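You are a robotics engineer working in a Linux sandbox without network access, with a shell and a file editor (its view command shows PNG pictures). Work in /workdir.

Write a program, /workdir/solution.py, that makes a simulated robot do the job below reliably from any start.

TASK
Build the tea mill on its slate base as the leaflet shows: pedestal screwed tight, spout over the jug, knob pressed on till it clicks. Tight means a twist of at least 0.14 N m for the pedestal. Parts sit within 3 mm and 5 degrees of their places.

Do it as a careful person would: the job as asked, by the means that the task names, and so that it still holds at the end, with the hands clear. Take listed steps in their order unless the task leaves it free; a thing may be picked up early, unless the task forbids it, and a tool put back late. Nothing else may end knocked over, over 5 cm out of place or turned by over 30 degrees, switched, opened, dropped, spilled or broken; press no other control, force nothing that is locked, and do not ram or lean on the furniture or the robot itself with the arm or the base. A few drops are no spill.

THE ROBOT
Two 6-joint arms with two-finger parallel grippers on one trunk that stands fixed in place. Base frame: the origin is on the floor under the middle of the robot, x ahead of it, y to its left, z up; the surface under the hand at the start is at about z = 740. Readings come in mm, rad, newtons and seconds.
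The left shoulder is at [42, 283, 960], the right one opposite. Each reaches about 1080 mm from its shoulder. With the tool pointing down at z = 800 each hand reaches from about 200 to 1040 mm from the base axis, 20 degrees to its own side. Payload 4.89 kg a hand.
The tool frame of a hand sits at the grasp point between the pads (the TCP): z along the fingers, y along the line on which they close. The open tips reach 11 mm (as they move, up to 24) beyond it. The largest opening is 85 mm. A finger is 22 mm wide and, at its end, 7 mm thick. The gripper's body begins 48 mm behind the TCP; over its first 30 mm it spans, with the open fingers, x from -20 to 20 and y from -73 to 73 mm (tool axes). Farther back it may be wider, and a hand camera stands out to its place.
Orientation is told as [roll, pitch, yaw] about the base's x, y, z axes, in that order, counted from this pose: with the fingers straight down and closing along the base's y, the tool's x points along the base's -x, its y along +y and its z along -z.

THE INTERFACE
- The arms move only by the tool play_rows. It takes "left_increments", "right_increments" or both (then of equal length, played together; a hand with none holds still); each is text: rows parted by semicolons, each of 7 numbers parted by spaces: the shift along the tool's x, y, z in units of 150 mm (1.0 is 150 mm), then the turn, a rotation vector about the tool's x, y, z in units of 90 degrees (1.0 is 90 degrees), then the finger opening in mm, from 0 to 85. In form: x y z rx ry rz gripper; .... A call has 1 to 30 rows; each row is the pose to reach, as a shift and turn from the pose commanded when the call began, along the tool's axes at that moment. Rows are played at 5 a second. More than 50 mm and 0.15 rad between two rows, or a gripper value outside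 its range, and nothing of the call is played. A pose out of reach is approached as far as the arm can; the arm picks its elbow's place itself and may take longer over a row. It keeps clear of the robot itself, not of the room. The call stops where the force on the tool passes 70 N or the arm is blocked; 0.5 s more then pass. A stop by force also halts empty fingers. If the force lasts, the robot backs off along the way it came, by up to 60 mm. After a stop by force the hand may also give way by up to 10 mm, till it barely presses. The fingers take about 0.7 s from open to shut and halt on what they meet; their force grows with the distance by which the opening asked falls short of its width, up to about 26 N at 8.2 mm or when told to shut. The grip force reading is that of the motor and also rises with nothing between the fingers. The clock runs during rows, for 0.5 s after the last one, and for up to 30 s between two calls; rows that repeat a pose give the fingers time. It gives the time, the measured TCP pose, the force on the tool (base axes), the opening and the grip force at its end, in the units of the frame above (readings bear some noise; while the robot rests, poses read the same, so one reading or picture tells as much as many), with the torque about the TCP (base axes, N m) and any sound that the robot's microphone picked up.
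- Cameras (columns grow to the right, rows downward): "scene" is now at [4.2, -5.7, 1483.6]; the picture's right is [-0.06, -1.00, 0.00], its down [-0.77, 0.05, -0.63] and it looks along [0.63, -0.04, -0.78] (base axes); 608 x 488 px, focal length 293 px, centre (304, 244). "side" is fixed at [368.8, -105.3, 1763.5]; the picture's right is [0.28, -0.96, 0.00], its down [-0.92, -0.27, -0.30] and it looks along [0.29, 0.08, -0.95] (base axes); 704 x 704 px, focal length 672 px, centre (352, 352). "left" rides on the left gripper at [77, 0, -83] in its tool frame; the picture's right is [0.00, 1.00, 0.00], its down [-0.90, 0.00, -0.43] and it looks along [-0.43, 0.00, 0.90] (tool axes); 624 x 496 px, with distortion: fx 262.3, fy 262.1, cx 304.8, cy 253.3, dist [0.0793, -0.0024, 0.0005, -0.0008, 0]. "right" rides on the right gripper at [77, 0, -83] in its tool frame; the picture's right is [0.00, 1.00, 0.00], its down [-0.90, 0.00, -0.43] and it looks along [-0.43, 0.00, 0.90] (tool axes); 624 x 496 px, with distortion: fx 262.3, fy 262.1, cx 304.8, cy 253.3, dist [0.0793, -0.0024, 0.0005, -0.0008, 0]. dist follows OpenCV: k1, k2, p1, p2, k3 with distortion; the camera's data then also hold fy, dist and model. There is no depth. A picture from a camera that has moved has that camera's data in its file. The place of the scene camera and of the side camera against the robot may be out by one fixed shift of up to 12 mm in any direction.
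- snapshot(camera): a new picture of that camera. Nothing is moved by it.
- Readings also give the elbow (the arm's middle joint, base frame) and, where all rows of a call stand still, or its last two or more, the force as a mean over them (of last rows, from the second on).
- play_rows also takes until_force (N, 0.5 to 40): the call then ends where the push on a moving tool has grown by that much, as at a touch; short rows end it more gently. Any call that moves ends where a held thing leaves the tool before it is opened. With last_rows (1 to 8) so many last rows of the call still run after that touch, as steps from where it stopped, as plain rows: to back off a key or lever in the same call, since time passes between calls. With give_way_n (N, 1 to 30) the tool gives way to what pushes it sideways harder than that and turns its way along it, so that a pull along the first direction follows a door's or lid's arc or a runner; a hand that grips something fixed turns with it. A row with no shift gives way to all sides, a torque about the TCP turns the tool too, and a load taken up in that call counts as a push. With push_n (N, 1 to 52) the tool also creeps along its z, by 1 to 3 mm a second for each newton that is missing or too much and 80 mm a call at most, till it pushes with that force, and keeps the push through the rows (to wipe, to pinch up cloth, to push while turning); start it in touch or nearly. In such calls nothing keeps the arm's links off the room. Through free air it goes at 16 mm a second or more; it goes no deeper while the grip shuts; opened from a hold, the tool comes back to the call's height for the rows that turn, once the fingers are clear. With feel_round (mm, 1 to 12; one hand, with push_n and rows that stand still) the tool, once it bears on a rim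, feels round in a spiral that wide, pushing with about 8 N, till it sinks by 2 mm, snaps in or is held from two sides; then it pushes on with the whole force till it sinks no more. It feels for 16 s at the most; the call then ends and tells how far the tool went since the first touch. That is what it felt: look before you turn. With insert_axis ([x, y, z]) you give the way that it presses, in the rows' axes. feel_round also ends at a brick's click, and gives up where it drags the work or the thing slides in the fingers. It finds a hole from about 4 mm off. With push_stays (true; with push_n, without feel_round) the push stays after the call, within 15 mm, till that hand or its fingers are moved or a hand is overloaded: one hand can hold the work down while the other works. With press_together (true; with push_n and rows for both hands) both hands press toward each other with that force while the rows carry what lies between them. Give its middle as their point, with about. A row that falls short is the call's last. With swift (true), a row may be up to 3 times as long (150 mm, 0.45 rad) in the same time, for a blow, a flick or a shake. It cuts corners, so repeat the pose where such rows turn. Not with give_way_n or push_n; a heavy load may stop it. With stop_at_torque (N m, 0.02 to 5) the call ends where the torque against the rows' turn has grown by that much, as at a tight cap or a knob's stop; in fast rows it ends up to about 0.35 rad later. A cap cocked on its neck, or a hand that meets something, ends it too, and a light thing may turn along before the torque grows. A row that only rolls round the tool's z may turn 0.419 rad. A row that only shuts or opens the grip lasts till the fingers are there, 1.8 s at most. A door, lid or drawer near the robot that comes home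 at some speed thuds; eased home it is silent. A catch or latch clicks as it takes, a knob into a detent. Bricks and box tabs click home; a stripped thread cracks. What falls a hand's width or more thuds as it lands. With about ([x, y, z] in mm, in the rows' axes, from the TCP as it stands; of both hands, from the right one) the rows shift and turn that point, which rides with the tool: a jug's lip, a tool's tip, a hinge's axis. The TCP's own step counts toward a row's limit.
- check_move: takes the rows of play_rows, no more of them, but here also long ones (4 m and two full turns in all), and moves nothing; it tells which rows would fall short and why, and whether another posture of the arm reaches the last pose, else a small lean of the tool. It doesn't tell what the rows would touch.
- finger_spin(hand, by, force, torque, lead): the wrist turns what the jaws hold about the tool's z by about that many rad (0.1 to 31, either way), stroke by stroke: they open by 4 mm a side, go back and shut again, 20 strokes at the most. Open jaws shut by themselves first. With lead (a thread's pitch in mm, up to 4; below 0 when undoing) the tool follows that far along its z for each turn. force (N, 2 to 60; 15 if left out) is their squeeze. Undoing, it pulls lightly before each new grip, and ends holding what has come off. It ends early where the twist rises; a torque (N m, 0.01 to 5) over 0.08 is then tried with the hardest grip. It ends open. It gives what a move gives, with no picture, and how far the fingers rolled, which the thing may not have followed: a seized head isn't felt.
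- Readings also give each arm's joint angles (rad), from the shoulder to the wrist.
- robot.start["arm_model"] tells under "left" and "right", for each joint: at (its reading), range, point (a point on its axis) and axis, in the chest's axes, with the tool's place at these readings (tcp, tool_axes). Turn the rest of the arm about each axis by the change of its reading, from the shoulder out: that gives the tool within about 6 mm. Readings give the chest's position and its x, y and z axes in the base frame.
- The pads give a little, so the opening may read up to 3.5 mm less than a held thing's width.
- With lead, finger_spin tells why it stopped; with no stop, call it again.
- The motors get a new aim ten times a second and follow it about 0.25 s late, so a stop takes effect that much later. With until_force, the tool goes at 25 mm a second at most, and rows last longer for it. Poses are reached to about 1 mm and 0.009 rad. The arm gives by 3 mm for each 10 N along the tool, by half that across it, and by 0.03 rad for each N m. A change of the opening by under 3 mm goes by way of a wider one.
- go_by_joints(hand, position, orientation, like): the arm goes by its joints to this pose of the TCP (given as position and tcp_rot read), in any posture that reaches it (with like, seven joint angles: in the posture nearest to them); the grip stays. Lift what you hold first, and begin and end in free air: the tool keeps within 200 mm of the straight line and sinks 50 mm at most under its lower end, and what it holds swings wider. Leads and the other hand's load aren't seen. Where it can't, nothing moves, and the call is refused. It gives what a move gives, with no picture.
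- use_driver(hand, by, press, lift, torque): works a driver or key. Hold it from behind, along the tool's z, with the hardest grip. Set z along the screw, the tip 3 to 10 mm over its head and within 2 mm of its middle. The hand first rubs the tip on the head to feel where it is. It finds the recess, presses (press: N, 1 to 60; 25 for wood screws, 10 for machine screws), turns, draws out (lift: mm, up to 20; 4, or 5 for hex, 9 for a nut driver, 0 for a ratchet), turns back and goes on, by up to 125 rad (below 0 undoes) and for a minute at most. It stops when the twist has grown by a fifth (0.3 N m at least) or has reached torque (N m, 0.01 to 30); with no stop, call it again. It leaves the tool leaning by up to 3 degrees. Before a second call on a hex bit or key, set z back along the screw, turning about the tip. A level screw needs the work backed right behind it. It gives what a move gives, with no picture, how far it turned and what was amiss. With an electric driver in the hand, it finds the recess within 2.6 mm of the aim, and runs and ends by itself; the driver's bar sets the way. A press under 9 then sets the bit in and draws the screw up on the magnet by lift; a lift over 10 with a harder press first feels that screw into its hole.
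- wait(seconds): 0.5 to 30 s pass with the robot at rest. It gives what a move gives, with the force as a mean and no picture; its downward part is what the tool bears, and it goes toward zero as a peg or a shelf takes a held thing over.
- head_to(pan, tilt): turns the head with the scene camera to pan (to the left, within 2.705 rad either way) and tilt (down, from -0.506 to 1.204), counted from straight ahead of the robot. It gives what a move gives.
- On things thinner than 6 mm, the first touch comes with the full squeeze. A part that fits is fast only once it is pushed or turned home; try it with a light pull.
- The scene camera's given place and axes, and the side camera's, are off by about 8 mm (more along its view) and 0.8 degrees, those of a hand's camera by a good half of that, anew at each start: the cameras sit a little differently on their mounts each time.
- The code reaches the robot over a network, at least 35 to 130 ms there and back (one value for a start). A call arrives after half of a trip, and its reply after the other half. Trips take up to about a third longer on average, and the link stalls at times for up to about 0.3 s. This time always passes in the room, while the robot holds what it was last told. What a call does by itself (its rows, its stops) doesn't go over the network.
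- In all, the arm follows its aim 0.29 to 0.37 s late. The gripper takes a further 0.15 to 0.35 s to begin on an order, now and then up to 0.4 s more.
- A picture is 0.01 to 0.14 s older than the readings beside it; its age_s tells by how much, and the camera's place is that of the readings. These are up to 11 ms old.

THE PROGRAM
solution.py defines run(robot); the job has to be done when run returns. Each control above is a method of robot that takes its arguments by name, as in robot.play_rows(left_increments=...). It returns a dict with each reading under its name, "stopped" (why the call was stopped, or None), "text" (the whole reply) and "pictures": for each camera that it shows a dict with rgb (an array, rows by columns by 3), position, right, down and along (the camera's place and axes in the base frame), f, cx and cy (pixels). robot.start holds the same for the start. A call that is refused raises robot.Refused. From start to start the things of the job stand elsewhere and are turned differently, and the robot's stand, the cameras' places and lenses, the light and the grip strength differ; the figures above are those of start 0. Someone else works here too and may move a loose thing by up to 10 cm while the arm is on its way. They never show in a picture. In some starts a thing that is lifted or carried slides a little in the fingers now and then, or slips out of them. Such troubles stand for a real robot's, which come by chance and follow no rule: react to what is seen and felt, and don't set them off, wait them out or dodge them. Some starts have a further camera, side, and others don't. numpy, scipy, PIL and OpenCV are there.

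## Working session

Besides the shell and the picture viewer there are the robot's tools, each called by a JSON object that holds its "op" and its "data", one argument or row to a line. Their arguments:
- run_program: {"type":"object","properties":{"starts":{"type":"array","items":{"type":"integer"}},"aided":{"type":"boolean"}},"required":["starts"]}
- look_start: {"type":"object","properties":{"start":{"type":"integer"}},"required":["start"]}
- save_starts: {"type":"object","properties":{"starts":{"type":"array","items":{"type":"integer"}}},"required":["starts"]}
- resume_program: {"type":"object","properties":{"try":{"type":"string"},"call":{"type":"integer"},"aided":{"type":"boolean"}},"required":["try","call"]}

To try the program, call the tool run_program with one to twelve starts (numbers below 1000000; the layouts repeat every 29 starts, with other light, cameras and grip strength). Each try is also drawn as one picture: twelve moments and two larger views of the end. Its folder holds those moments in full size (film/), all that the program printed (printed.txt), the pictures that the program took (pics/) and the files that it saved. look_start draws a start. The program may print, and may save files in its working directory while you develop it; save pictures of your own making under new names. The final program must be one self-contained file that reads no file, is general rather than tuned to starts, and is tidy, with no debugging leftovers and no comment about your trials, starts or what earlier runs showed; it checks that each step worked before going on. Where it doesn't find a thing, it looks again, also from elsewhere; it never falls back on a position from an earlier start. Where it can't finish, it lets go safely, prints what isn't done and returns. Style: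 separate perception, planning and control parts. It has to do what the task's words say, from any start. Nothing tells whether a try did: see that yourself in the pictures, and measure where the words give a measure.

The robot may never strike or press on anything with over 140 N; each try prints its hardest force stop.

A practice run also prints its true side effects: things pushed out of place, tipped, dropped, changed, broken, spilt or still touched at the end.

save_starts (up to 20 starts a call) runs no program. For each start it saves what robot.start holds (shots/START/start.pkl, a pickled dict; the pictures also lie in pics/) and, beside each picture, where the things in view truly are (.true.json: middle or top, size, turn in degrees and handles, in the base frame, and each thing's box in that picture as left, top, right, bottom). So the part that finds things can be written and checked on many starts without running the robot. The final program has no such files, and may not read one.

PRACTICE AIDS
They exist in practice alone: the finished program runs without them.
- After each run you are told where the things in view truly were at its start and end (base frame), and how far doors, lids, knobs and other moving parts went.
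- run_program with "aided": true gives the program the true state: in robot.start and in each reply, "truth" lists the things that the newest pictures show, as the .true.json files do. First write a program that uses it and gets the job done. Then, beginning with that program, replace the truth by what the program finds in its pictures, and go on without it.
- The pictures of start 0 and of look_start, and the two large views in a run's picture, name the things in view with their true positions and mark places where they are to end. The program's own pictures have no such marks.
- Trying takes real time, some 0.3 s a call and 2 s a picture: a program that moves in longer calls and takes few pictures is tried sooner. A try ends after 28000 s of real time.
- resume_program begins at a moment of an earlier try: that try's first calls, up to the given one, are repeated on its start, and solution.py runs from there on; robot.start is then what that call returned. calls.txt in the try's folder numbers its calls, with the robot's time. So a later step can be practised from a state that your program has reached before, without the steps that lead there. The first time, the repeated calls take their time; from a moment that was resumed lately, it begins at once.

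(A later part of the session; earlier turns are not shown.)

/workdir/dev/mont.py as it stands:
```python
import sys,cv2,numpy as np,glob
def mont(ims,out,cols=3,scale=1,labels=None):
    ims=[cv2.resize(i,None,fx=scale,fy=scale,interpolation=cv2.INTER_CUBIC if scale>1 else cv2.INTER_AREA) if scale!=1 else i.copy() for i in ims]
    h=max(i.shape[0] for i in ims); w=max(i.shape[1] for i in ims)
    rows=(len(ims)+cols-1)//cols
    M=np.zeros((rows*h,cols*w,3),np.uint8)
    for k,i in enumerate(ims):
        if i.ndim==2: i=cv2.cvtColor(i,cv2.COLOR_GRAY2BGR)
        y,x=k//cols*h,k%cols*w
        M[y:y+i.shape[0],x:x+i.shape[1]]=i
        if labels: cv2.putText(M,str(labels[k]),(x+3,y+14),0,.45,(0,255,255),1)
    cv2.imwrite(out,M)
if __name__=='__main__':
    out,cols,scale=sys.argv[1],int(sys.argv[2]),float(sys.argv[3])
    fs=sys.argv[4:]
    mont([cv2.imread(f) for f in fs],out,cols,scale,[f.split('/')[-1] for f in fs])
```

```bash
cd /workdir && cat src/d_search.py src/e_scene.py
```

```text
# =============================================================================
# Perception: searching the table for things
# =============================================================================

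CELL = 4.0
LEVELS = np.arange(3.0, 62.0, 6.0)
LIKELY, SURE = 0.45, 0.62          # qualities at which a part counts as found, and as found beyond doubt

# A part may stand, lean on a board's edge, lie or be upside down:
# (tilt, directions searched, directions fitted).
RESTS = ((0.0, 1, 1), (0.28, 8, 8), (1.5, 16, 4), (2.88, 6, 2), (np.pi, 1, 1))


def square(centre, reach):
    """The area within this reach of a point."""
    return centre[:2] - reach, centre[:2] + reach


class ColourMap:
    """The colours that the pictures show, on average, at the cells of a grid over the table.

    `area` is (low corner, high corner); `floor` gives the height at points (x, y),
    and the grid has a layer at each of `levels` above it.
    """

    def __init__(self, pictures, area, floor, levels=(0.0,), obstacles=()):
        ticks = [np.arange(low, high, CELL) for low, high in zip(*area)]
        self.cells = np.stack(np.meshgrid(*ticks, indexing="ij"), -1)
        self.floor = ndimage.uniform_filter(floor(self.cells) + np.zeros(self.cells.shape[:2]), 5)
        points = np.empty((len(levels), *self.floor.shape, 3), np.float32)
        points[..., :2], points[..., 2] = self.cells, self.floor + np.reshape(levels, (-1, 1, 1))
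        sums = np.zeros((*points.shape[:3], len(COLOURS)), np.float32)
        for picture in pictures:
            pixels = picture.project(points)
            inside = picture.frames(pixels, 1)
            column, row = np.round(pixels[inside]).astype(int).T
            sums[inside] += picture.colours[row, column] * picture.free_pixels(obstacles)[row, column, None]
        self._shares = sums / np.maximum(sums.sum(-1, keepdims=True), 1)

    def share(self, *colours):
        """How much of these colours, or of those taken for them, each cell shows."""
        return self._shares @ KINSHIP[[COLOURS.index(colour) for colour in colours]].max(0)


def stencil_grid(reach):
    ticks = np.arange(-np.ceil(reach / CELL) - 3, np.ceil(reach / CELL) + 4) * CELL
    return np.stack(np.meshgrid(ticks, ticks, [0.0], indexing="ij"), -1)[:, :, 0]


def stencil(inside):
    """Weights that reward a colour within a body (layers of cells) and punish it round about."""
    footprint = inside.any(0)
    around = ndimage.binary_dilation(footprint, iterations=3) & ~ndimage.binary_dilation(footprint)
    around = around & inside.any((1, 2))[:, None, None]
    return (inside / inside.sum() - around / around.sum()).astype(np.float32)


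def correlate(share, weights):
    return sum(cv2.filter2D(layer, -1, kernel, borderType=cv2.BORDER_CONSTANT)
               for layer, kernel in zip(share, weights) if kernel.any())


def peaks(scores, count, apart, allowed=True):
    """The best places in a stack of score maps; for each, (map, row, column) from the best map down."""
    scores = np.array(scores) * allowed
    best, reach = scores.max(0), int(apart / CELL)
    for _ in range(count):
        row, column = np.unravel_index(best.argmax(), best.shape)
        if best[row, column] < 0.1:
            return
        low = max(row - reach, 0), max(column - reach, 0)
        window = np.s_[low[0]:row + reach + 1, low[1]:column + reach + 1]
        near = scores[(..., *window)]
        yield [(index, *np.add(low, np.unravel_index(near[index].argmax(), near[index].shape)))
               for index in np.argsort(-near.max((1, 2)))]
        best[window] = 0


def find_rectangles(seen, colour, size, count, allowed=True):
    """Poses of the likeliest rectangles of this colour in a flat colour map, best first."""
    grid, yaws = stencil_grid(norm(size) / 2), np.linspace(-np.pi / 2, np.pi / 2, 60, endpoint=False)
    share = seen.share(colour)
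    scores = [correlate(share, stencil((np.abs(grid @ turn(UP * yaw))[None, ..., :2] < np.divide(size, 2)).all(-1)))
              for yaw in yaws]
    return [level_pose(*seen.cells[row, column], seen.floor[row, column], yaws[index])
            for (index, row, column), *_ in peaks(scores, count, 80, allowed)]


def best_of(things):
    return max(things, key=lambda thing: thing.quality, default=None)


def showing(thing, pictures, count=4):
    """The nearest of the pictures that have a thing's middle in view."""
    pictures = [picture for picture in pictures if picture.shows(thing.middle[None])[0]]
    return sorted(pictures, key=lambda picture: norm(picture.pose.origin - thing.middle))[:count]


def find_slate(shape, pictures, area, table):
    """The slate (whose shape may take in what stands on it), or None."""
    seen = ColourMap(pictures, area, lambda cells: table + SLATE_TOP)
    slate = best_of(fit(Thing(shape, top @ level_pose(z=-SLATE_TOP, yaw=yaw)), pictures, SLIDING, ROUGH)
                    for top in find_rectangles(seen, "slate", 2 * SLATE.body.high[:2], 2) for yaw in (0, np.pi))
    return slate if slate and slate.likeness > 0.5 else None


def find_boards(pictures, area, table):
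    """The boards that parts lie on."""
    seen = ColourMap(pictures, area, lambda cells: table + BOARD_TOP)
    boards = [fit(Thing(BOARD, top @ level_pose(z=-BOARD_TOP)), pictures, SLIDING)
              for top in find_rectangles(seen, "wood", 2 * BOARD.body.high[:2], 2)]
    return [board for board in boards if board.likeness > 0.45]


def find_boss(boards, pictures, obstacles):
    """The wooden boss that stands on one of the boards, or None."""
    return best_of(fit(Thing(BOSS, board.pose @ level_pose(offset, 0, BOARD_TOP)), pictures,
                       (1, 1, 1e-2, 1e-4, 1e-4, 1), NARROW, obstacles)
                   for board in boards for offset in (BOSS_OFFSET, -BOSS_OFFSET))


def table_cells(seen):
    """The cells of a flat colour map that lie well within the table's outline."""
    bare = ndimage.binary_opening(seen.share("table")[0] > 0.7, iterations=4)
    cells = np.zeros(bare.shape, np.uint8)
    if bare.any():
        cv2.fillConvexPoly(cells, cv2.convexHull(np.argwhere(bare)[:, ::-1].astype(np.int32)), 1)
    return ndimage.binary_erosion(cells, iterations=6)


def find_leaflet(pictures, area, table):
    """The leaflet, by the white hem on which it stands, or None."""
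    seen = ColourMap(pictures, area, lambda cells: table)
    leaflet = best_of(fit(Thing(LEAFLET, hem @ level_pose(x=-12)), pictures, SLIDING, ROUGH)
                      for hem in find_rectangles(seen, "grey", (24, 420), 3, table_cells(seen)))
    return leaflet if leaflet and leaflet.quality > 0.3 else None


@lru_cache(maxsize=None)
def attitudes(shape):
    """The ways in which a part may rest: (tilt, pose over a spot on the floor, stencil)."""
    body = shape.body
    grid = stencil_grid(np.hypot(body.radius, body.height / 2)) + UP * LEVELS[:, None, None, None]
    rests = []
    for tilt, count, _ in RESTS:
        for way in circle(count):
            axes = turn(heading(way) * tilt)
            lowest = (body.surface[0] @ axes[2]).min() + (BOARD_TOP / 2 if 0 < tilt < 1 else 0)
            pose = Pose(-axes[:, 2] * [1, 1, 0] * body.height / 2 - UP * lowest, axes)
            rests.append((tilt, pose, stencil(body.encloses(pose.inward(grid)))))
    return rests


def overlap(thing, other):
    """Whether two parts would be inside each other."""
    return isinstance(other.shape.body, Lathe) and any(
        outer.shape.body.encloses(outer.pose.inward(inner.points)).mean() > 0.12
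        for inner, outer in ((thing, other), (other, thing)))


def shaken(thing, pictures, obstacles=()):
    """A fitted part, fitted again from poses round about for as long as that fits better."""
    height = UP * thing.shape.body.height / 2
    nudges = [Pose(shift * 2.5) for shift in (*heading(circle(4)), UP, -UP)]
    nudges += [Pose(height, turn(axis * 0.18)) @ Pose(-height) for axis in heading(circle(4))]
    while thing.support < 0.75:
        better = best_of(fit(thing.at(thing.pose @ nudge), pictures, FREE, (3,) + NARROW, obstacles)
                         for nudge in nudges)
        if better.quality < thing.quality + 0.02:
            break
        thing = better
    return thing


def with_spout(dish, pictures, obstacles=()):
    """The dish, turned about its axis to where the pictures show its spout."""
    spout, bowl = Shape("spout", DISH.pieces[1:]), Thing(shape_of("bowl", DISH.body), dish.pose)
    poses = [dish.pose @ level_pose(yaw=yaw) for yaw in circle(60)]
    likeness = [colour_likeness(Thing(spout, pose), pictures, (bowl, *obstacles)) for pose in poses]
    best = ndimage.uniform_filter1d(likeness, 3, mode="wrap").argmax()
    return fit(Thing(DISH, poses[best]), pictures, FREE, (3,) + NARROW, obstacles)


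def fit_at_peak(shape, place, seen, pictures, obstacles):
    """The best fit of a part at one place of a colour map, over the ways it may rest; or None."""
    body, rests = Shape(shape.name, shape.pieces[:1]), attitudes(shape)
    fits = []
    for tilt, _, tries in RESTS:
        for index, row, column in [rest for rest in place if rests[rest[0]][0] == tilt][:tries]:
            spot = np.r_[seen.cells[row, column], seen.floor[row, column]]
            guess = Thing(body, rests[index][1].shifted(spot))
            views = showing(guess, pictures)
            if len(views) > 1:
                thing = fit(guess, views, (10, 10, 10, 0.3, 0.3, 0.3), (6,) + WIDE, obstacles)
                if abs(thing.points[:, 2].min() - spot[2]) < BOARD_TOP + 2:
                    fits.append(thing)
        if fits and best_of(fits).quality > SURE + 0.1:
            break
    thing = max(fits, key=lambda thing: thing.quality * thing.edges ** 0.2, default=None)
    views = showing(thing, pictures) if thing else []
    if not views or thing.quality < 0.3:
        return None
    thing = shaken(thing, views, obstacles)
    return with_spout(thing, views, obstacles) if shape is DISH else replace(thing, shape=shape)


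def find_part(shape, seen, allowed, pictures, others):
    """A part of this shape at the allowed cells of a colour map that is none of the others; or None."""
    share = seen.share(*{COLOURS[index] for index in shape.surface[2]})
    for other in others:
        if isinstance(other.shape.body, Lathe) and other.shape is not BOSS:
            allowed = allowed & (norm(seen.cells - other.middle[:2]) > other.shape.body.radius + CELL)
    scores = [correlate(share, weights) for _, _, weights in attitudes(shape)]
    found = []
    for place in peaks(scores, 5, shape.body.radius, allowed):
        thing = fit_at_peak(shape, place, seen, pictures, others)
        if thing and thing.quality > LIKELY and not any(overlap(thing, other) for other in others):
            found.append(thing)
            if thing.quality > SURE:
                break
    return best_of(found)


# =============================================================================
# Perception: what is known of the table and the things on it
# =============================================================================

TABLE_HEIGHT = 740.0
TABLE_AREA = (np.array([180.0, -800.0]), np.array([1100.0, 720.0]))
CLUTTER_HEIGHT = 130.0
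LEANING = 0.6                      # a part tilted by more than this counts as lying


class Scene:
    """The table, the slate with the parts `built` on it, and the parts that lie `loose`."""

    def __init__(self):
        self.table = TABLE_HEIGHT
        self.slate = self.leaflet = self.boss = None
        self.boards, self.loose, self.built = [], {}, {}
        self.last_seen = {}
        self.clutter = np.zeros((0, 3))
        self.bare_spots = np.zeros((0, 2))
        self._open_cells = None

    def floor(self, places):
        """The height of the table, or of the slab that lies on it, at places (x, y)."""
        height = np.full(np.shape(places)[:-1], self.table)
        points = np.concatenate([places, height[..., None]], -1)
        for slab in (*self.boards, self.slate):
            corner = slab.shape.body.high
            height[(np.abs(slab.pose.inward(points)[..., :2]) < corner[:2]).all(-1)] = self.table + corner[2]
        return height

    def standing(self, *but):
        """The things that may hide others, but for the given parts."""
        parts = [thing for part, thing in (*self.loose.items(), *self.built.items()) if part not in but]
        return [thing for thing in (self.leaflet, self.boss, *parts) if thing]

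    def solids(self, *but):
        return [self.slate, *self.boards, *self.standing(*but)]

    def seat(self, part):
        """Where a part belongs: level on the part below it, turned as the slate is."""
        base = self.built[part.base] if part.base else self.slate
        frame = level_pose(*base.pose.origin, self.slate.pose.yaw)
        return frame @ level_pose(*part.seat)

    def misfit(self, part, thing):
        """How far a thing is from a part's seat: sideways, upward, and by what angle."""
        step = self.seat(part).inverse() @ thing.pose
        return float(norm(step.origin[:2])), float(step.origin[2]), max(step.tilt, abs(step.yaw) * (part.shape is DISH))

    def note_built(self, part, thing):
        """Take a part as fitted; it is level and at its seat's height."""
        self.loose.pop(part, None)
        self.built[part] = thing.at(level_pose(*thing.pose.origin[:2], self.seat(part).origin[2], thing.pose.yaw))

    def lose(self, part, place):
        self.loose.pop(part, None)
        self.built.pop(part, None)
        self.last_seen[part] = np.array(place, float)

    def map_table(self, pictures):
        """Find the leaflet, the clutter and the bare table in views of the whole table."""
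        self.leaflet = find_leaflet(pictures, TABLE_AREA, self.table)
        seen = ColourMap(pictures, TABLE_AREA, self.floor, obstacles=self.standing(*PARTS))
        top = table_cells(seen)
        foreign = (seen.share("table", "wood")[0] < 0.5) & (seen.floor < self.table + 4)
        foreign = ndimage.binary_opening(foreign, np.ones((27, 27)))
        self._open_cells = top & ~ndimage.binary_dilation(foreign, iterations=2)
        rim = seen.cells[top & foreign & ~ndimage.binary_erosion(foreign)][::2]
        rim = np.c_[rim, np.full(len(rim), self.table)]
        if self.leaflet:
            rim = rim[(np.abs(self.leaflet.pose.inward(rim)[:, :2] - [190, 0]) > [220, 300]).any(1)]
        self.clutter = np.concatenate([rim + UP * height for height in np.linspace(10, CLUTTER_HEIGHT, 6)])
        self.bare_spots = seen.cells[ndimage.distance_transform_edt(self._open_cells) * CELL > 50][::23]

    def search(self, parts, pictures, area=TABLE_AREA):
        """Look for parts in an area of the table, the larger ones first."""
        seen = ColourMap(pictures, area, self.floor, LEVELS, self.standing(*PARTS)[:1] + list(self.built.values()))
        index = np.round((seen.cells - TABLE_AREA[0]) / CELL).astype(int).transpose(2, 0, 1)
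        allowed = ndimage.map_coordinates(self._open_cells, index, order=0)
        for part in parts:
            self.loose.pop(part, None)
        for part in sorted(parts, key=lambda part: -len(part.shape.surface[0]) * part.shape.body.radius):
            thing = find_part(part.shape, seen, allowed, pictures, self.standing())
            if thing:
                self._note_loose(part, thing, showing(thing, pictures))

    def _note_loose(self, part, thing, pictures):
        """Keep a freely fitted part, set level on the floor if that is how it stands."""
        body, obstacles = thing.shape.body, self.standing(part)
        if thing.shape is RING and thing.pose.tilt > np.pi / 2:
            thing = thing.at(thing.pose @ Pose(UP * body.height, turn([np.pi, 0, 0])))
        if thing.pose.tilt < (0.08 if body.radius > 15 else 0.25):
            level = Pose(thing.middle - UP * body.height / 2, swing(thing.pose.axis, UP) @ thing.pose.axes)
            thing = fit(thing.at(level), pictures, LEVEL, NARROW, obstacles)
            heights = self.table + np.array([0, BOARD_TOP, SLATE_TOP]) - thing.pose.origin[2]
            drop = heights[np.abs(heights).argmin()]
            if abs(drop) < 2:
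                thing = fit(thing.at(thing.pose.shifted(UP * drop)), pictures, SLIDING, NARROW, obstacles)
        self.loose[part] = thing
        self.last_seen.pop(part, None)

    def refit(self, part, pictures):
        """Fit a loose part anew in close views; tells whether all of them show it there."""
        obstacles = self.standing(part)
        thing = shaken(fit(self.loose[part], pictures, FREE, WIDE, obstacles), pictures, obstacles)
        if min(judged(thing, [picture], obstacles).quality for picture in pictures) < 0.7 * LIKELY:
            return False
        if thing.quality < LIKELY:
            return False
        self._note_loose(part, thing, pictures)
        return True

    def notice_moves(self, pictures, *but):
        """Forget the loose parts whose places these pictures show to be empty."""
        for part, thing in list(self.loose.items()):
            obstacles = self.standing(part)
            views = [picture for picture in pictures if picture.shows(thing.points[::9], obstacles).mean() > 0.9]
            if part not in but and views and colour_likeness(thing, views[-1:], obstacles) < 0.45:
                self.lose(part, thing.middle)

    def track_slate(self, pictures):
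        """Follow the slate with all that is built on it; tells whether these pictures show it."""
        build = joined(self.slate, self.built.values())
        obstacles = self.standing(*self.built)
        found = fit(build, pictures, SLIDING, WIDE, obstacles)
        if min(judged(found, [picture], obstacles).support for picture in pictures) < LIKELY:
            found = find_slate(build.shape, pictures, square(build.pose.origin, 300), self.table)
            if not found or judged(found, pictures[-1:], obstacles).support < LIKELY:
                return False
        motion = found.pose @ build.pose.inverse()
        self.slate = self.slate.at(found.pose)
        self.built = {part: thing.at(motion @ thing.pose) for part, thing in self.built.items()}
        return True

    def refit_built(self, part, pictures):
        """Fit a built part's place and turn anew; gives it as these pictures show it."""
        thing = fit(self.built[part], pictures, (2, 2, 1e-2, 1e-4, 1e-4, 0.2), WIDE, self.standing(part))
        if thing.support > LIKELY:
            self.built[part] = thing
        return thing


def in_hand(held, picture):
    """Where a held part is in the tool's frame now, or None if the picture doesn't show it."""
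    expected = held.at(picture.tool @ held.pose)
    seen = shaken(fit(expected, [picture], (4, 4, 4, 0.1, 0.1, 0.2), WIDE), [picture])
    if seen.quality < 0.8 * LIKELY:
        return None
    slid = norm(seen.middle - expected.middle) > 2.0 or seen.pose.axis @ expected.pose.axis < np.cos(0.06)
    if not slid:
        across = (seen.middle - expected.middle) @ expected.pose.axes * [1, 1, 0]
        start = expected.at(expected.pose @ level_pose(*across, (expected.pose.inverse() @ seen.pose).yaw))
        seen = fit(start, [picture], (2, 2, 0.15, 0.008, 0.008, 0.2), NARROW)
    return seen.at(picture.tool.inverse() @ seen.pose)
```

```bash
cd /workdir && cat src/f_plan.py; cat dev/S.py dev/t5.py
```

```text
# =============================================================================
# Planning: the arm's reach, clearances, routes, grasps and places
# =============================================================================

CAMERA_BOX = np.array([(20.0, -26.0, -125.0), (102.0, 26.0, -68.0)])
LINK_RADIUS = 58.0
ROW_SHIFT, ROW_TURN = 40.0, 0.13
TRAVEL_HEIGHT = 88.0               # of the lowest point over the table: above any loose part
LEAN_CAMERA_UP, LEAN_CAMERA_DOWN = 1.06, 0.52
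HOVER = 22.0                       # between the hand or its load and what it is about to meet


class Trouble(Exception):
    """A step did not go as meant; it may be tried again."""


class Arm:
    """The kinematics of one arm."""

    def __init__(self, start, side):
        model = start["arm_model"][side]
        chest = Pose(np.array(start["chest position"], float), np.array(start["chest axes"], float).T)
        moving = norm(np.array(model["axis"])) > 0.5
        self._home, self._limits = np.array(model["at"])[moving], np.array(model["range"])[moving]
        self._points = chest.outward(np.array(model["point"])[moving])
        self._axes = unit(np.array(model["axis"])[moving] @ chest.axes.T)
        self._tool = chest @ Pose(np.array(model["tcp"], float), np.array(model["tool_axes"], float).T)
        self._roll_sign = np.sign(self._axes[5] @ self._tool.axis)
        self._pointed = lru_cache(maxsize=4096)(self._point)
        self.shoulder = self._points[0]

    def _forward(self, joints):
        """The tool's pose, and a point on each joint's axis with that axis."""
        carried, points, axes = Pose(), [], []
        for point, axis, angle in zip(self._points, self._axes, joints - self._home):
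            points.append(carried.outward(point))
            axes.append(carried.axes @ axis)
            rotation = turn(axis * angle)
            carried = carried @ Pose(point - rotation @ point, rotation)
        return carried @ self._tool, np.array(points), np.array(axes)

    def _point(self, origin, direction):
        """Joint angles that put the tool here, pointing this way, in the arm's usual posture."""
        joints, direction = self._home.copy(), unit(direction)
        for _ in range(25):
            tool, points, axes = self._forward(joints)
            error = np.r_[origin - tool.origin, 300 * turn_vector(swing(tool.axis, direction))]
            if norm(error) < 1:
                return joints
            rates = np.c_[np.cross(axes, tool.origin - points),
                          300 * (axes - np.outer(axes @ tool.axis, tool.axis))][:5]
            step = np.linalg.solve(rates @ rates.T + 100 * np.eye(5), rates @ error)
            joints[:5] += step * min(1, 0.4 / np.abs(step).max())
        return None

    def joints(self, pose):
        """The joint angles for a pose of the tool, or None where it is out of reach."""
        joints = self._pointed(tuple(pose.origin.round()), tuple(pose.axis.round(2)))
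        if joints is None:
            return None
        tool, _, axes = self._forward(joints)
        return np.r_[joints[:5], wrap(joints[5] + turn_vector(pose.axes @ tool.axes.T) @ axes[5])]

    def slack(self, pose):
        """How far the joints are from their limits and the wrist from lining up; below 0 out of reach."""
        joints = self.joints(pose)
        if joints is None:
            return -1.0
        return min((joints - self._limits[:, 0]).min(), (self._limits[:, 1] - joints).min(),
                   abs(np.sin(joints[4])) - 0.3)

    def links(self, pose):
        """Points along the forearm and the wrist."""
        _, points, axes = self._forward(self.joints(pose))
        wrist = points[5] + axes[5] * ((points[4] - points[5]) @ axes[5])
        bends = [*points[2:5], wrist, (wrist + points[5]) / 2]
        return np.concatenate([np.linspace(a, b, 2 + int(norm(b - a) / 45)) for a, b in zip(bends, bends[1:])])

    def roll_between(self, start, goal):
        """The tool's turn about its own axis that the last joint makes between two poses."""
        ends = self.joints(start), self.joints(goal)
        return 0.0 if ends[0] is None or ends[1] is None else (ends[1][5] - ends[0][5]) * self._roll_sign

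    def glide(self, start, goal, step=ROW_SHIFT):
        """Poses a row apart along a straight line, turning the way round that the wrist can."""
        lean = turn_vector(swing(start.axis, goal.axis))
        roll = turn_vector((turn(lean) @ start.axes).T @ goal.axes)[2]
        roll += 2 * np.pi * np.round((self.roll_between(start, goal) - roll) / (2 * np.pi))
        shift = goal.origin - start.origin
        count = int(np.ceil(max(norm(shift) / step, np.hypot(norm(lean), roll) / ROW_TURN, 1e-3)))
        return [Pose(start.origin + shift * share, turn(lean * share) @ start.axes @ turn(UP * roll * share))
                for share in np.arange(1, count + 1) / count]


def hand_boxes(gap, load=None, sweep=0.0):
    """Boxes in the tool's frame round the hand and its load, drawn out backward by `sweep`."""
    boxes = [*gripper_boxes(gap), CAMERA_BOX]
    if load:
        boxes.append([load.points.min(0), load.points.max(0)])
    return np.array(boxes) - [UP * sweep, UP * 0]


def lowest_point(pose, boxes):
    return pose.origin[2] + (boxes * pose.axes[2]).min(1).sum(1).min()


def distance_to_boxes(points, boxes):
    """For each point the distance to the nearest box; below 0 inside one."""
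    outside = np.maximum(boxes[:, 0] - points[:, None], points[:, None] - boxes[:, 1])
    return (norm(np.maximum(outside, 0)) + np.minimum(outside.max(-1), 0)).min(1)


def backed_off(pose, distance):
    return pose.shifted(-pose.axis * distance)


@dataclass(frozen=True)
class Grasp:
    """A pose of the tool at a part, the openings before and at the grip, and the way in."""
    pose: Pose
    opening: float
    width: float
    depth: float
    cost: float = 0.0

    @property
    def hover(self):
        return backed_off(self.pose, self.depth + HOVER)


class Planner:
    """Chooses poses and routes for one arm among the things of a scene."""
    FAR = 60.0

    def __init__(self, scene, arm):
        self.scene, self.arm = scene, arm

    def clearances(self, pose, boxes, but=()):
        """Distances of the hand from the table and from each thing, and of the arm from anything."""
        links = self.arm.links(pose)
        gaps = [lowest_point(pose, boxes) - self.scene.table, links[:, 2].min() - LINK_RADIUS - self.scene.table]
        for thing in self.scene.solids(*but):
            if distance_to_boxes(pose.inward(thing.middle[None]), boxes)[0] < thing.reach + self.FAR:
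                gaps.append(distance_to_boxes(pose.inward(thing.points), boxes).min())
            if norm(links - thing.middle).min() < thing.reach + LINK_RADIUS + self.FAR:
                gaps.append(norm(thing.points[::3, None] - links).min() - LINK_RADIUS)
        return np.array(gaps)

    def risk(self, pose, boxes, but=(), slack=0.2):
        """A cost for coming near things; 100 or more where the pose can't be taken."""
        if self.arm.slack(pose) < slack:
            return np.inf
        gaps = self.clearances(pose, boxes, but)
        clutter = distance_to_boxes(pose.inward(self.scene.clutter), boxes).min(initial=self.FAR)
        return float(np.exp(-gaps.clip(-15) / 6).sum() + 100 * (gaps < -0.5).sum() + np.exp(-max(clutter, 0) / 15))

    def effort(self, start, goal):
        return 0.03 * abs(self.arm.roll_between(start, goal))

    def travel_level(self):
        """The height that the lowest point keeps on longer ways."""
        tops = [thing.points[:, 2].max() + HOVER for thing in self.scene.built.values()]
        return max([self.scene.table + TRAVEL_HEIGHT, *tops])

    def _routes(self, start, goal, boxes):
        """Lists of corners from start to goal, the plainest first."""
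        if norm((goal.origin - start.origin)[:2]) < 90:
            yield [start, goal]
        hang = max(pose.origin[2] - lowest_point(pose, boxes) for pose in (start, goal))
        for extra in (0, 40, 90, 150):
            ends = [pose.shifted(UP * max(self.travel_level() + hang + extra - pose.origin[2], 0))
                    for pose in (start, goal)]
            yield [start, *ends, goal]
            for near in (650, 520):
                bends = [pose.shifted([min(near - pose.origin[0], 0), 0, 0]) for pose in ends]
                yield [start, ends[0], *bends, ends[1], goal]

    def route(self, start, goal, gap, load=None):
        """Poses a row apart that lead the hand and its load clear of everything."""
        boxes = hand_boxes(gap, load)
        ends = [(pose, self.clearances(pose, boxes).min(), self.arm.slack(pose))
                for pose in (start, goal) if self.arm.joints(pose) is not None]

        def passable(pose):
            wanted = min([20.0] + [min(0.6 * room, room - 1) + 0.1 * norm((pose.origin - end.origin)[:2])
                                   for end, room, _ in ends])
            return (self.arm.slack(pose) > min([0.05] + [slack - 0.03 for _, _, slack in ends])
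                    and self.clearances(pose, boxes).min() > wanted)

        for corners in self._routes(start, goal, boxes):
            poses = [pose for a, b in zip(corners, corners[1:]) if norm(a.twist_to(b)) > 1e-3
                     for pose in self.arm.glide(a, b)]
            if all(passable(pose) for pose in poses):
                return poses
        raise Trouble("there is no clear way for the arm")

    def viewpoint(self, start, target, rise, gap, load=None, eyes=(), but=()):
        """A pose above a target that shows it well, and from another side than the given eyes."""
        boxes, options = hand_boxes(gap, load), []
        for lead in (55, 75) if load else (0, 40, 80):
            for yaw in circle(16):
                axes = tool_axes(yaw) if load is None else turn(UP * yaw) @ start.axes
                pose = Pose(target + UP * rise - axes[:, 0] * lead, axes)
                pose = pose.shifted(UP * max(self.scene.table + TRAVEL_HEIGHT - lowest_point(pose, boxes), 0))
                eye = pose.outward(CAMERA_IN_TOOL)
                hidden = any(thing.hides(target[None], eye)[0] for thing in self.scene.standing(*but))
                alike = sum(np.exp(-(norm(eye - other) / 75) ** 2) for other in eyes)
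                options.append((self.effort(start, pose) + 0.002 * lead + 2 * hidden + 1.5 * alike, pose))
        best = (100, None)
        for cost, pose in sorted(options, key=lambda option: option[0]):
            if cost < best[0]:
                best = min(best, (cost + 12 * self.risk(pose, boxes), pose), key=lambda option: option[0])
        if best[1] is None:
            raise Trouble("there is no pose from which to look")
        return best[1]

    def _grasps_of_standing(self, part, thing):
        """Grasps along the part's axis, from above."""
        reach = Pose(UP * (part.tips + fingertip(part.width)))
        for yaw in circle(24):
            pose = thing.pose @ reach @ Pose(axes=tool_axes(yaw))
            cost = 0.0
            if part.shape is DISH:
                cost = 0.05 * (1 + np.cos(yaw))
                held = pose.inverse() @ thing.pose
                if part.base in self.scene.built and self.arm.slack(self.scene.seat(part) @ held.inverse()) < 0.3:
                    cost += 5
            yield pose, part.width, thing.shape.body.height - part.tips, cost

    def _grasps_of_lying(self, part, thing):
        """Grasps across the part's waist, leaning toward its top so that it can be turned upright."""
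        height, width = part.waist
        across = norm(thing.pose.axis[:2]) > 0.2
        way = np.arctan2(thing.pose.axis[1], thing.pose.axis[0])
        for skew in (0, 0.12, -0.12) if across else circle(12):
            toward = heading(way + skew)
            for lean, side in ((LEAN_CAMERA_DOWN, 1), (0.35, 1), (0.18, 1), (0, 1), (LEAN_CAMERA_UP, -1)):
                axis = -(UP * np.cos(lean) + toward * np.sin(lean))
                first = side * (toward * np.cos(lean) - UP * np.sin(lean))
                axes = np.stack([first, np.cross(axis, first), axis], 1)
                left = max(thing.pose.tilt - lean - (LEAN_CAMERA_UP if side > 0 else LEAN_CAMERA_DOWN), 0)
                for bite in (13, 9, 5, 2):
                    pose = Pose(thing.pose.outward(UP * height) + axis * (bite - fingertip(width)), axes)
                    depth = fingertip(width) - pose.inward(thing.points)[:, 2].min()
                    yield pose, width, depth, 2 * left + abs(skew) * across + 0.5 * (side < 0) + 2.5 / bite

    def grasp(self, part, start):
        """The best grasp of a loose part; its cost is 100 or more if there is none."""
        thing = self.scene.loose[part]
        kinds = self._grasps_of_standing if thing.pose.tilt < LEANING else self._grasps_of_lying
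        options = [Grasp(pose, min(width + room, 85), width, depth, cost + narrow + self.effort(start, pose))
                   for pose, width, depth, cost in kinds(part, thing) for room, narrow in ((18, 0), (10, 0.25))]
        best = replace(options[0], cost=np.inf)
        for grasp in sorted(options, key=lambda grasp: grasp.cost):
            if grasp.cost < best.cost and self.arm.slack(grasp.hover) > 0.15:
                boxes = np.concatenate([hand_boxes(gap, sweep=grasp.depth + HOVER)
                                        for gap in (grasp.opening, grasp.width)])
                cost = grasp.cost + self.risk(grasp.pose, boxes, [part])
                best = replace(grasp, cost=cost) if cost < best.cost else best
        return best

    def reaches(self, place):
        """Whether the hand, pointing down, can work at this place and look at it."""
        return all(max(self.arm.slack(Pose(place + UP * rise, tool_axes(yaw))) for yaw in (0, 1.5)) > 0.25
                   for rise in (40, 150))

    def seating(self, part, held, gap, start):
        """The tool's pose with the held part on its seat, or None if the hand can't put it there."""
        boxes, seat = hand_boxes(gap, sweep=60), self.scene.seat(part)
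        poses = [seat @ level_pose(yaw=yaw) @ held.pose.inverse() for yaw in (circle(24) if held.shape.round else [0])]
        costs = [self.risk(pose, boxes, [part.base], 0.12) + self.effort(start, pose)
                 + (np.inf if self.arm.slack(pose.shifted(UP * (part.entry + HOVER))) < 0.12 else 0)
                 + (0.3 * (3 - self.arm.slack(pose)) if part.fastening == "screw" else 0) for pose in poses]
        pose = poses[np.argmin(costs)]
        return pose if min(costs) < 100 and pose.axis[2] < -np.cos(0.3) else None

    def resting(self, held, gap, start, suits):
        """The tool's pose with the held part as upright as can be on a free spot that `suits`."""
        tilt = turn_vector(swing(-UP, held.pose.axis))
        limit = LEAN_CAMERA_UP if held.pose.axis[0] > 0 else LEAN_CAMERA_DOWN
        upright = swing(turn(tilt * min(1, (limit + 0.06) / max(norm(tilt), 1e-6))) @ -UP, UP)
        crowd = np.concatenate([thing.points[::5, :2] for thing in self.scene.solids()])
        spots = self.scene.bare_spots
        spots = spots[cKDTree(crowd).query(spots)[0] > held.shape.body.radius + 35]
        spots = [spot for spot in spots[np.argsort(norm(spots - start.origin[:2]))]
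                 if suits(np.r_[spot, self.scene.table])]
        boxes, best = hand_boxes(gap, sweep=70), (100, None)
        for spot in spots[:90:3]:
            for yaw in circle(16):
                axes = turn(UP * yaw) @ upright
                origin = np.r_[spot - (axes @ held.middle)[:2], self.scene.table - (held.points @ axes[2]).min()]
                pose = Pose(origin, axes)
                cost = norm(spot - start.origin[:2]) / 1000 + self.effort(start, pose)
                if cost < best[0] and min(self.arm.slack(other) for other in (
                        backed_off(pose, 70), pose.shifted(UP * 130))) > 0.2:
                    best = min(best, (cost + 6 * self.risk(pose, boxes), pose), key=lambda option: option[0])
        if best[1] is None:
            raise Trouble("there is no free spot to set the part down")
        return best[1]


"dev access to the source pieces"
import glob,pickle,sys,time,json
from mont import mont
for _f in sorted(glob.glob('/workdir/src/[a-z]_*.py')): exec(compile(open(_f).read(),_f,'exec'))
np.set_printoptions(precision=3,suppress=True,linewidth=200)
gam=lambda x:(255*(x/255.)**.7).astype(np.uint8)
KEY={'pedestal':PEDESTAL,'serving jug':JUG,'sipping cup':CUP,'spout dish':DISH,'blue seal ring':RING,'valve core':CORE,'brewing pot':POT,'steel strainer':STRAINER,'brewing pot lid':LID,'wooden knob':KNOB}
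def pic_of(l,cams):
    r=l[4]; gap=l[5] if len(l)>5 and np.isscalar(l[5]) else 85
    return Picture(l[2],cams[l[1]],Pose(np.array(l[3],float),tool_axes(r[2],r[1],r[0])),gap)
def true_slate(T):
    t=[t for t in T if t['name']=='slate base'][0]
    return Thing(SLATE,level_pose(t['centre'][0],t['centre'][1],740,np.radians(t['yaw'])))
def overlay(things,pic,half=None,size=300,obstacles=(),centre=None):
    pts=[visible_edges(t,pic,obstacles)[1] for t in things]
    q=np.concatenate(pts) if len(pts) else np.zeros((0,2))
    if len(q)==0: q=pic.size[None]/2
    c=(q.max(0)+q.min(0))/2 if centre is None else centre; half=half or (np.ptp(q,axis=0).max()*.6+5)
    s=size/(2*half); M=np.array([[-s,0,size/2+s*c[0]],[0,-s,size/2+s*c[1]]])
    im=gam(cv2.warpAffine(pic.rgb[...,::-1].copy(),M,(size,size),flags=cv2.INTER_CUBIC))
    for k,p in enumerate(pts):
        for u in p@M[:,:2].T+M[:,2]: cv2.circle(im,(int(u[0]*8),int(u[1]*8)),7,[(0,255,0),(0,255,255),(255,0,255)][k%3],-1,cv2.LINE_AA,3)
    return im
def whole(things,pic,obstacles=()):
    im=gam(pic.rgb[...,::-1].copy())
    for k,t in enumerate(things):
        for u in visible_edges(t,pic,obstacles)[1]: cv2.circle(im,(int(u[0]*8),int(u[1]*8)),5,[(0,255,0),(0,255,255),(255,0,255)][k%3],-1,cv2.LINE_AA,3)
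    return im
def desc(t): return 'None' if t is None else f"{t.shape.name} {t.middle.round(1)} foot {t.pose.origin[2]:.1f} tilt {np.degrees(t.pose.tilt):.1f} yaw {np.degrees(t.pose.yaw):.1f} s {t.support:.2f} l {t.likeness:.2f}"
PAL=np.array([(0,120,0),(160,80,80),(0,200,255),(0,120,160),(255,120,0),(0,0,255),(200,0,200),(150,255,150),(255,255,255)],np.float32)
def classes(p): return (p.colours@PAL).astype(np.uint8)
from S import *
AREA=((200,-720),(1100,680))
def floor_of(table,slabs):
    def floor(xy):
        h=np.full(np.shape(xy)[:-1],table,float); P=np.concatenate([xy,h[...,None]],-1)
        for t in slabs:
            b=t.shape.body
            if isinstance(b,Block): h=np.where((np.abs(t.pose.inward(P)[...,:2])<b.high[:2]).all(-1),table+b.high[2],h)
        return h
    return floor
for s in map(int,sys.argv[1:]):
    log,T,am=pickle.load(open(f'/workdir/runs/010_start{s}/log.pkl','rb'))
    m={'left':Camera(),'right':Camera()}
    pics=[pic_of(l,m) for l in log]; sv=pics[:12]
    t0=time.time()
    for c in m.values(): c.balance([p for p in sv if p.camera is c])
    slate=find_slate(SLATE,sv,AREA,740.)
    boards=find_boards(sv,AREA,740.)
    near=[find_slate(SLATE,P,square(slate.middle,260),740.) for P in (pics[12:16],pics[16:])]
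    table,th=calibrate(list(m.values()),[(slate,sv),(near[0],pics[12:16]),(near[1],pics[16:])]+[(b,sv) for b in boards],740.)
    slate=th[0]; boards=th[3:]
    if 0: print('==',s,round(table,2),[(t.pose.origin[:2].round(1),round(np.degrees(t.pose.yaw),1)) for t in th[:3]],len(boards),m['left'].error,m['right'].error,round(time.time()-t0,1))
    leaf=find_leaflet(sv,AREA,table)
    if 0: print(desc(leaf),[(t['centre'],t['yaw']) for t in T if 'leaf' in t['name']],round(time.time()-t0,1))
    floor=floor_of(table,[slate]+boards)
    flat=ColourMap(sv,AREA,floor,obstacles=[leaf])
    clutter=ndimage.binary_opening((flat.share('table','wood')[0]<.5)&(flat.floor<table+4),np.ones((27,27)))
    seen=ColourMap(sv,AREA,floor,LEVELS,[leaf]); allowed=table_cells(flat)&~clutter
    known=[leaf]; line=''
    for shape in (DISH,POT,JUG,PEDESTAL,STRAINER,LID,CUP,CUP,RING,KNOB,CORE):
        x=find_part(shape,seen,allowed,sv,known)
        tt=[t for t in T if KEY.get(t['name']) is shape]
        line+=' '+shape.name[-4:]
        if x:
            known.append(x)
            cen=x.middle+(11*x.pose.axes[:,0] if shape is DISH else 0)
            t=min(tt,key=lambda t:norm(cen-t['centre'])) if tt else dict(centre=cen,tilt=-1,yaw=0)
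            line+=f" [{norm(cen-t['centre']):.1f} t{np.degrees(x.pose.tilt):.0f}/{t['tilt']} "+(f"y{np.degrees(x.pose.yaw):.0f}/{t['yaw']:.0f} " if shape is DISH else '')+f"{x.support:.2f} {x.likeness:.2f}]"
        else: line+=' NONE'
    print(s,line,round(time.time()-t0,1))
    cv2.imwrite(f'tmp/c{s}.png',(np.dstack([clutter,flat.share('table')[0],~table_cells(flat)])*255).astype(np.uint8)[::-1,::-1])
```

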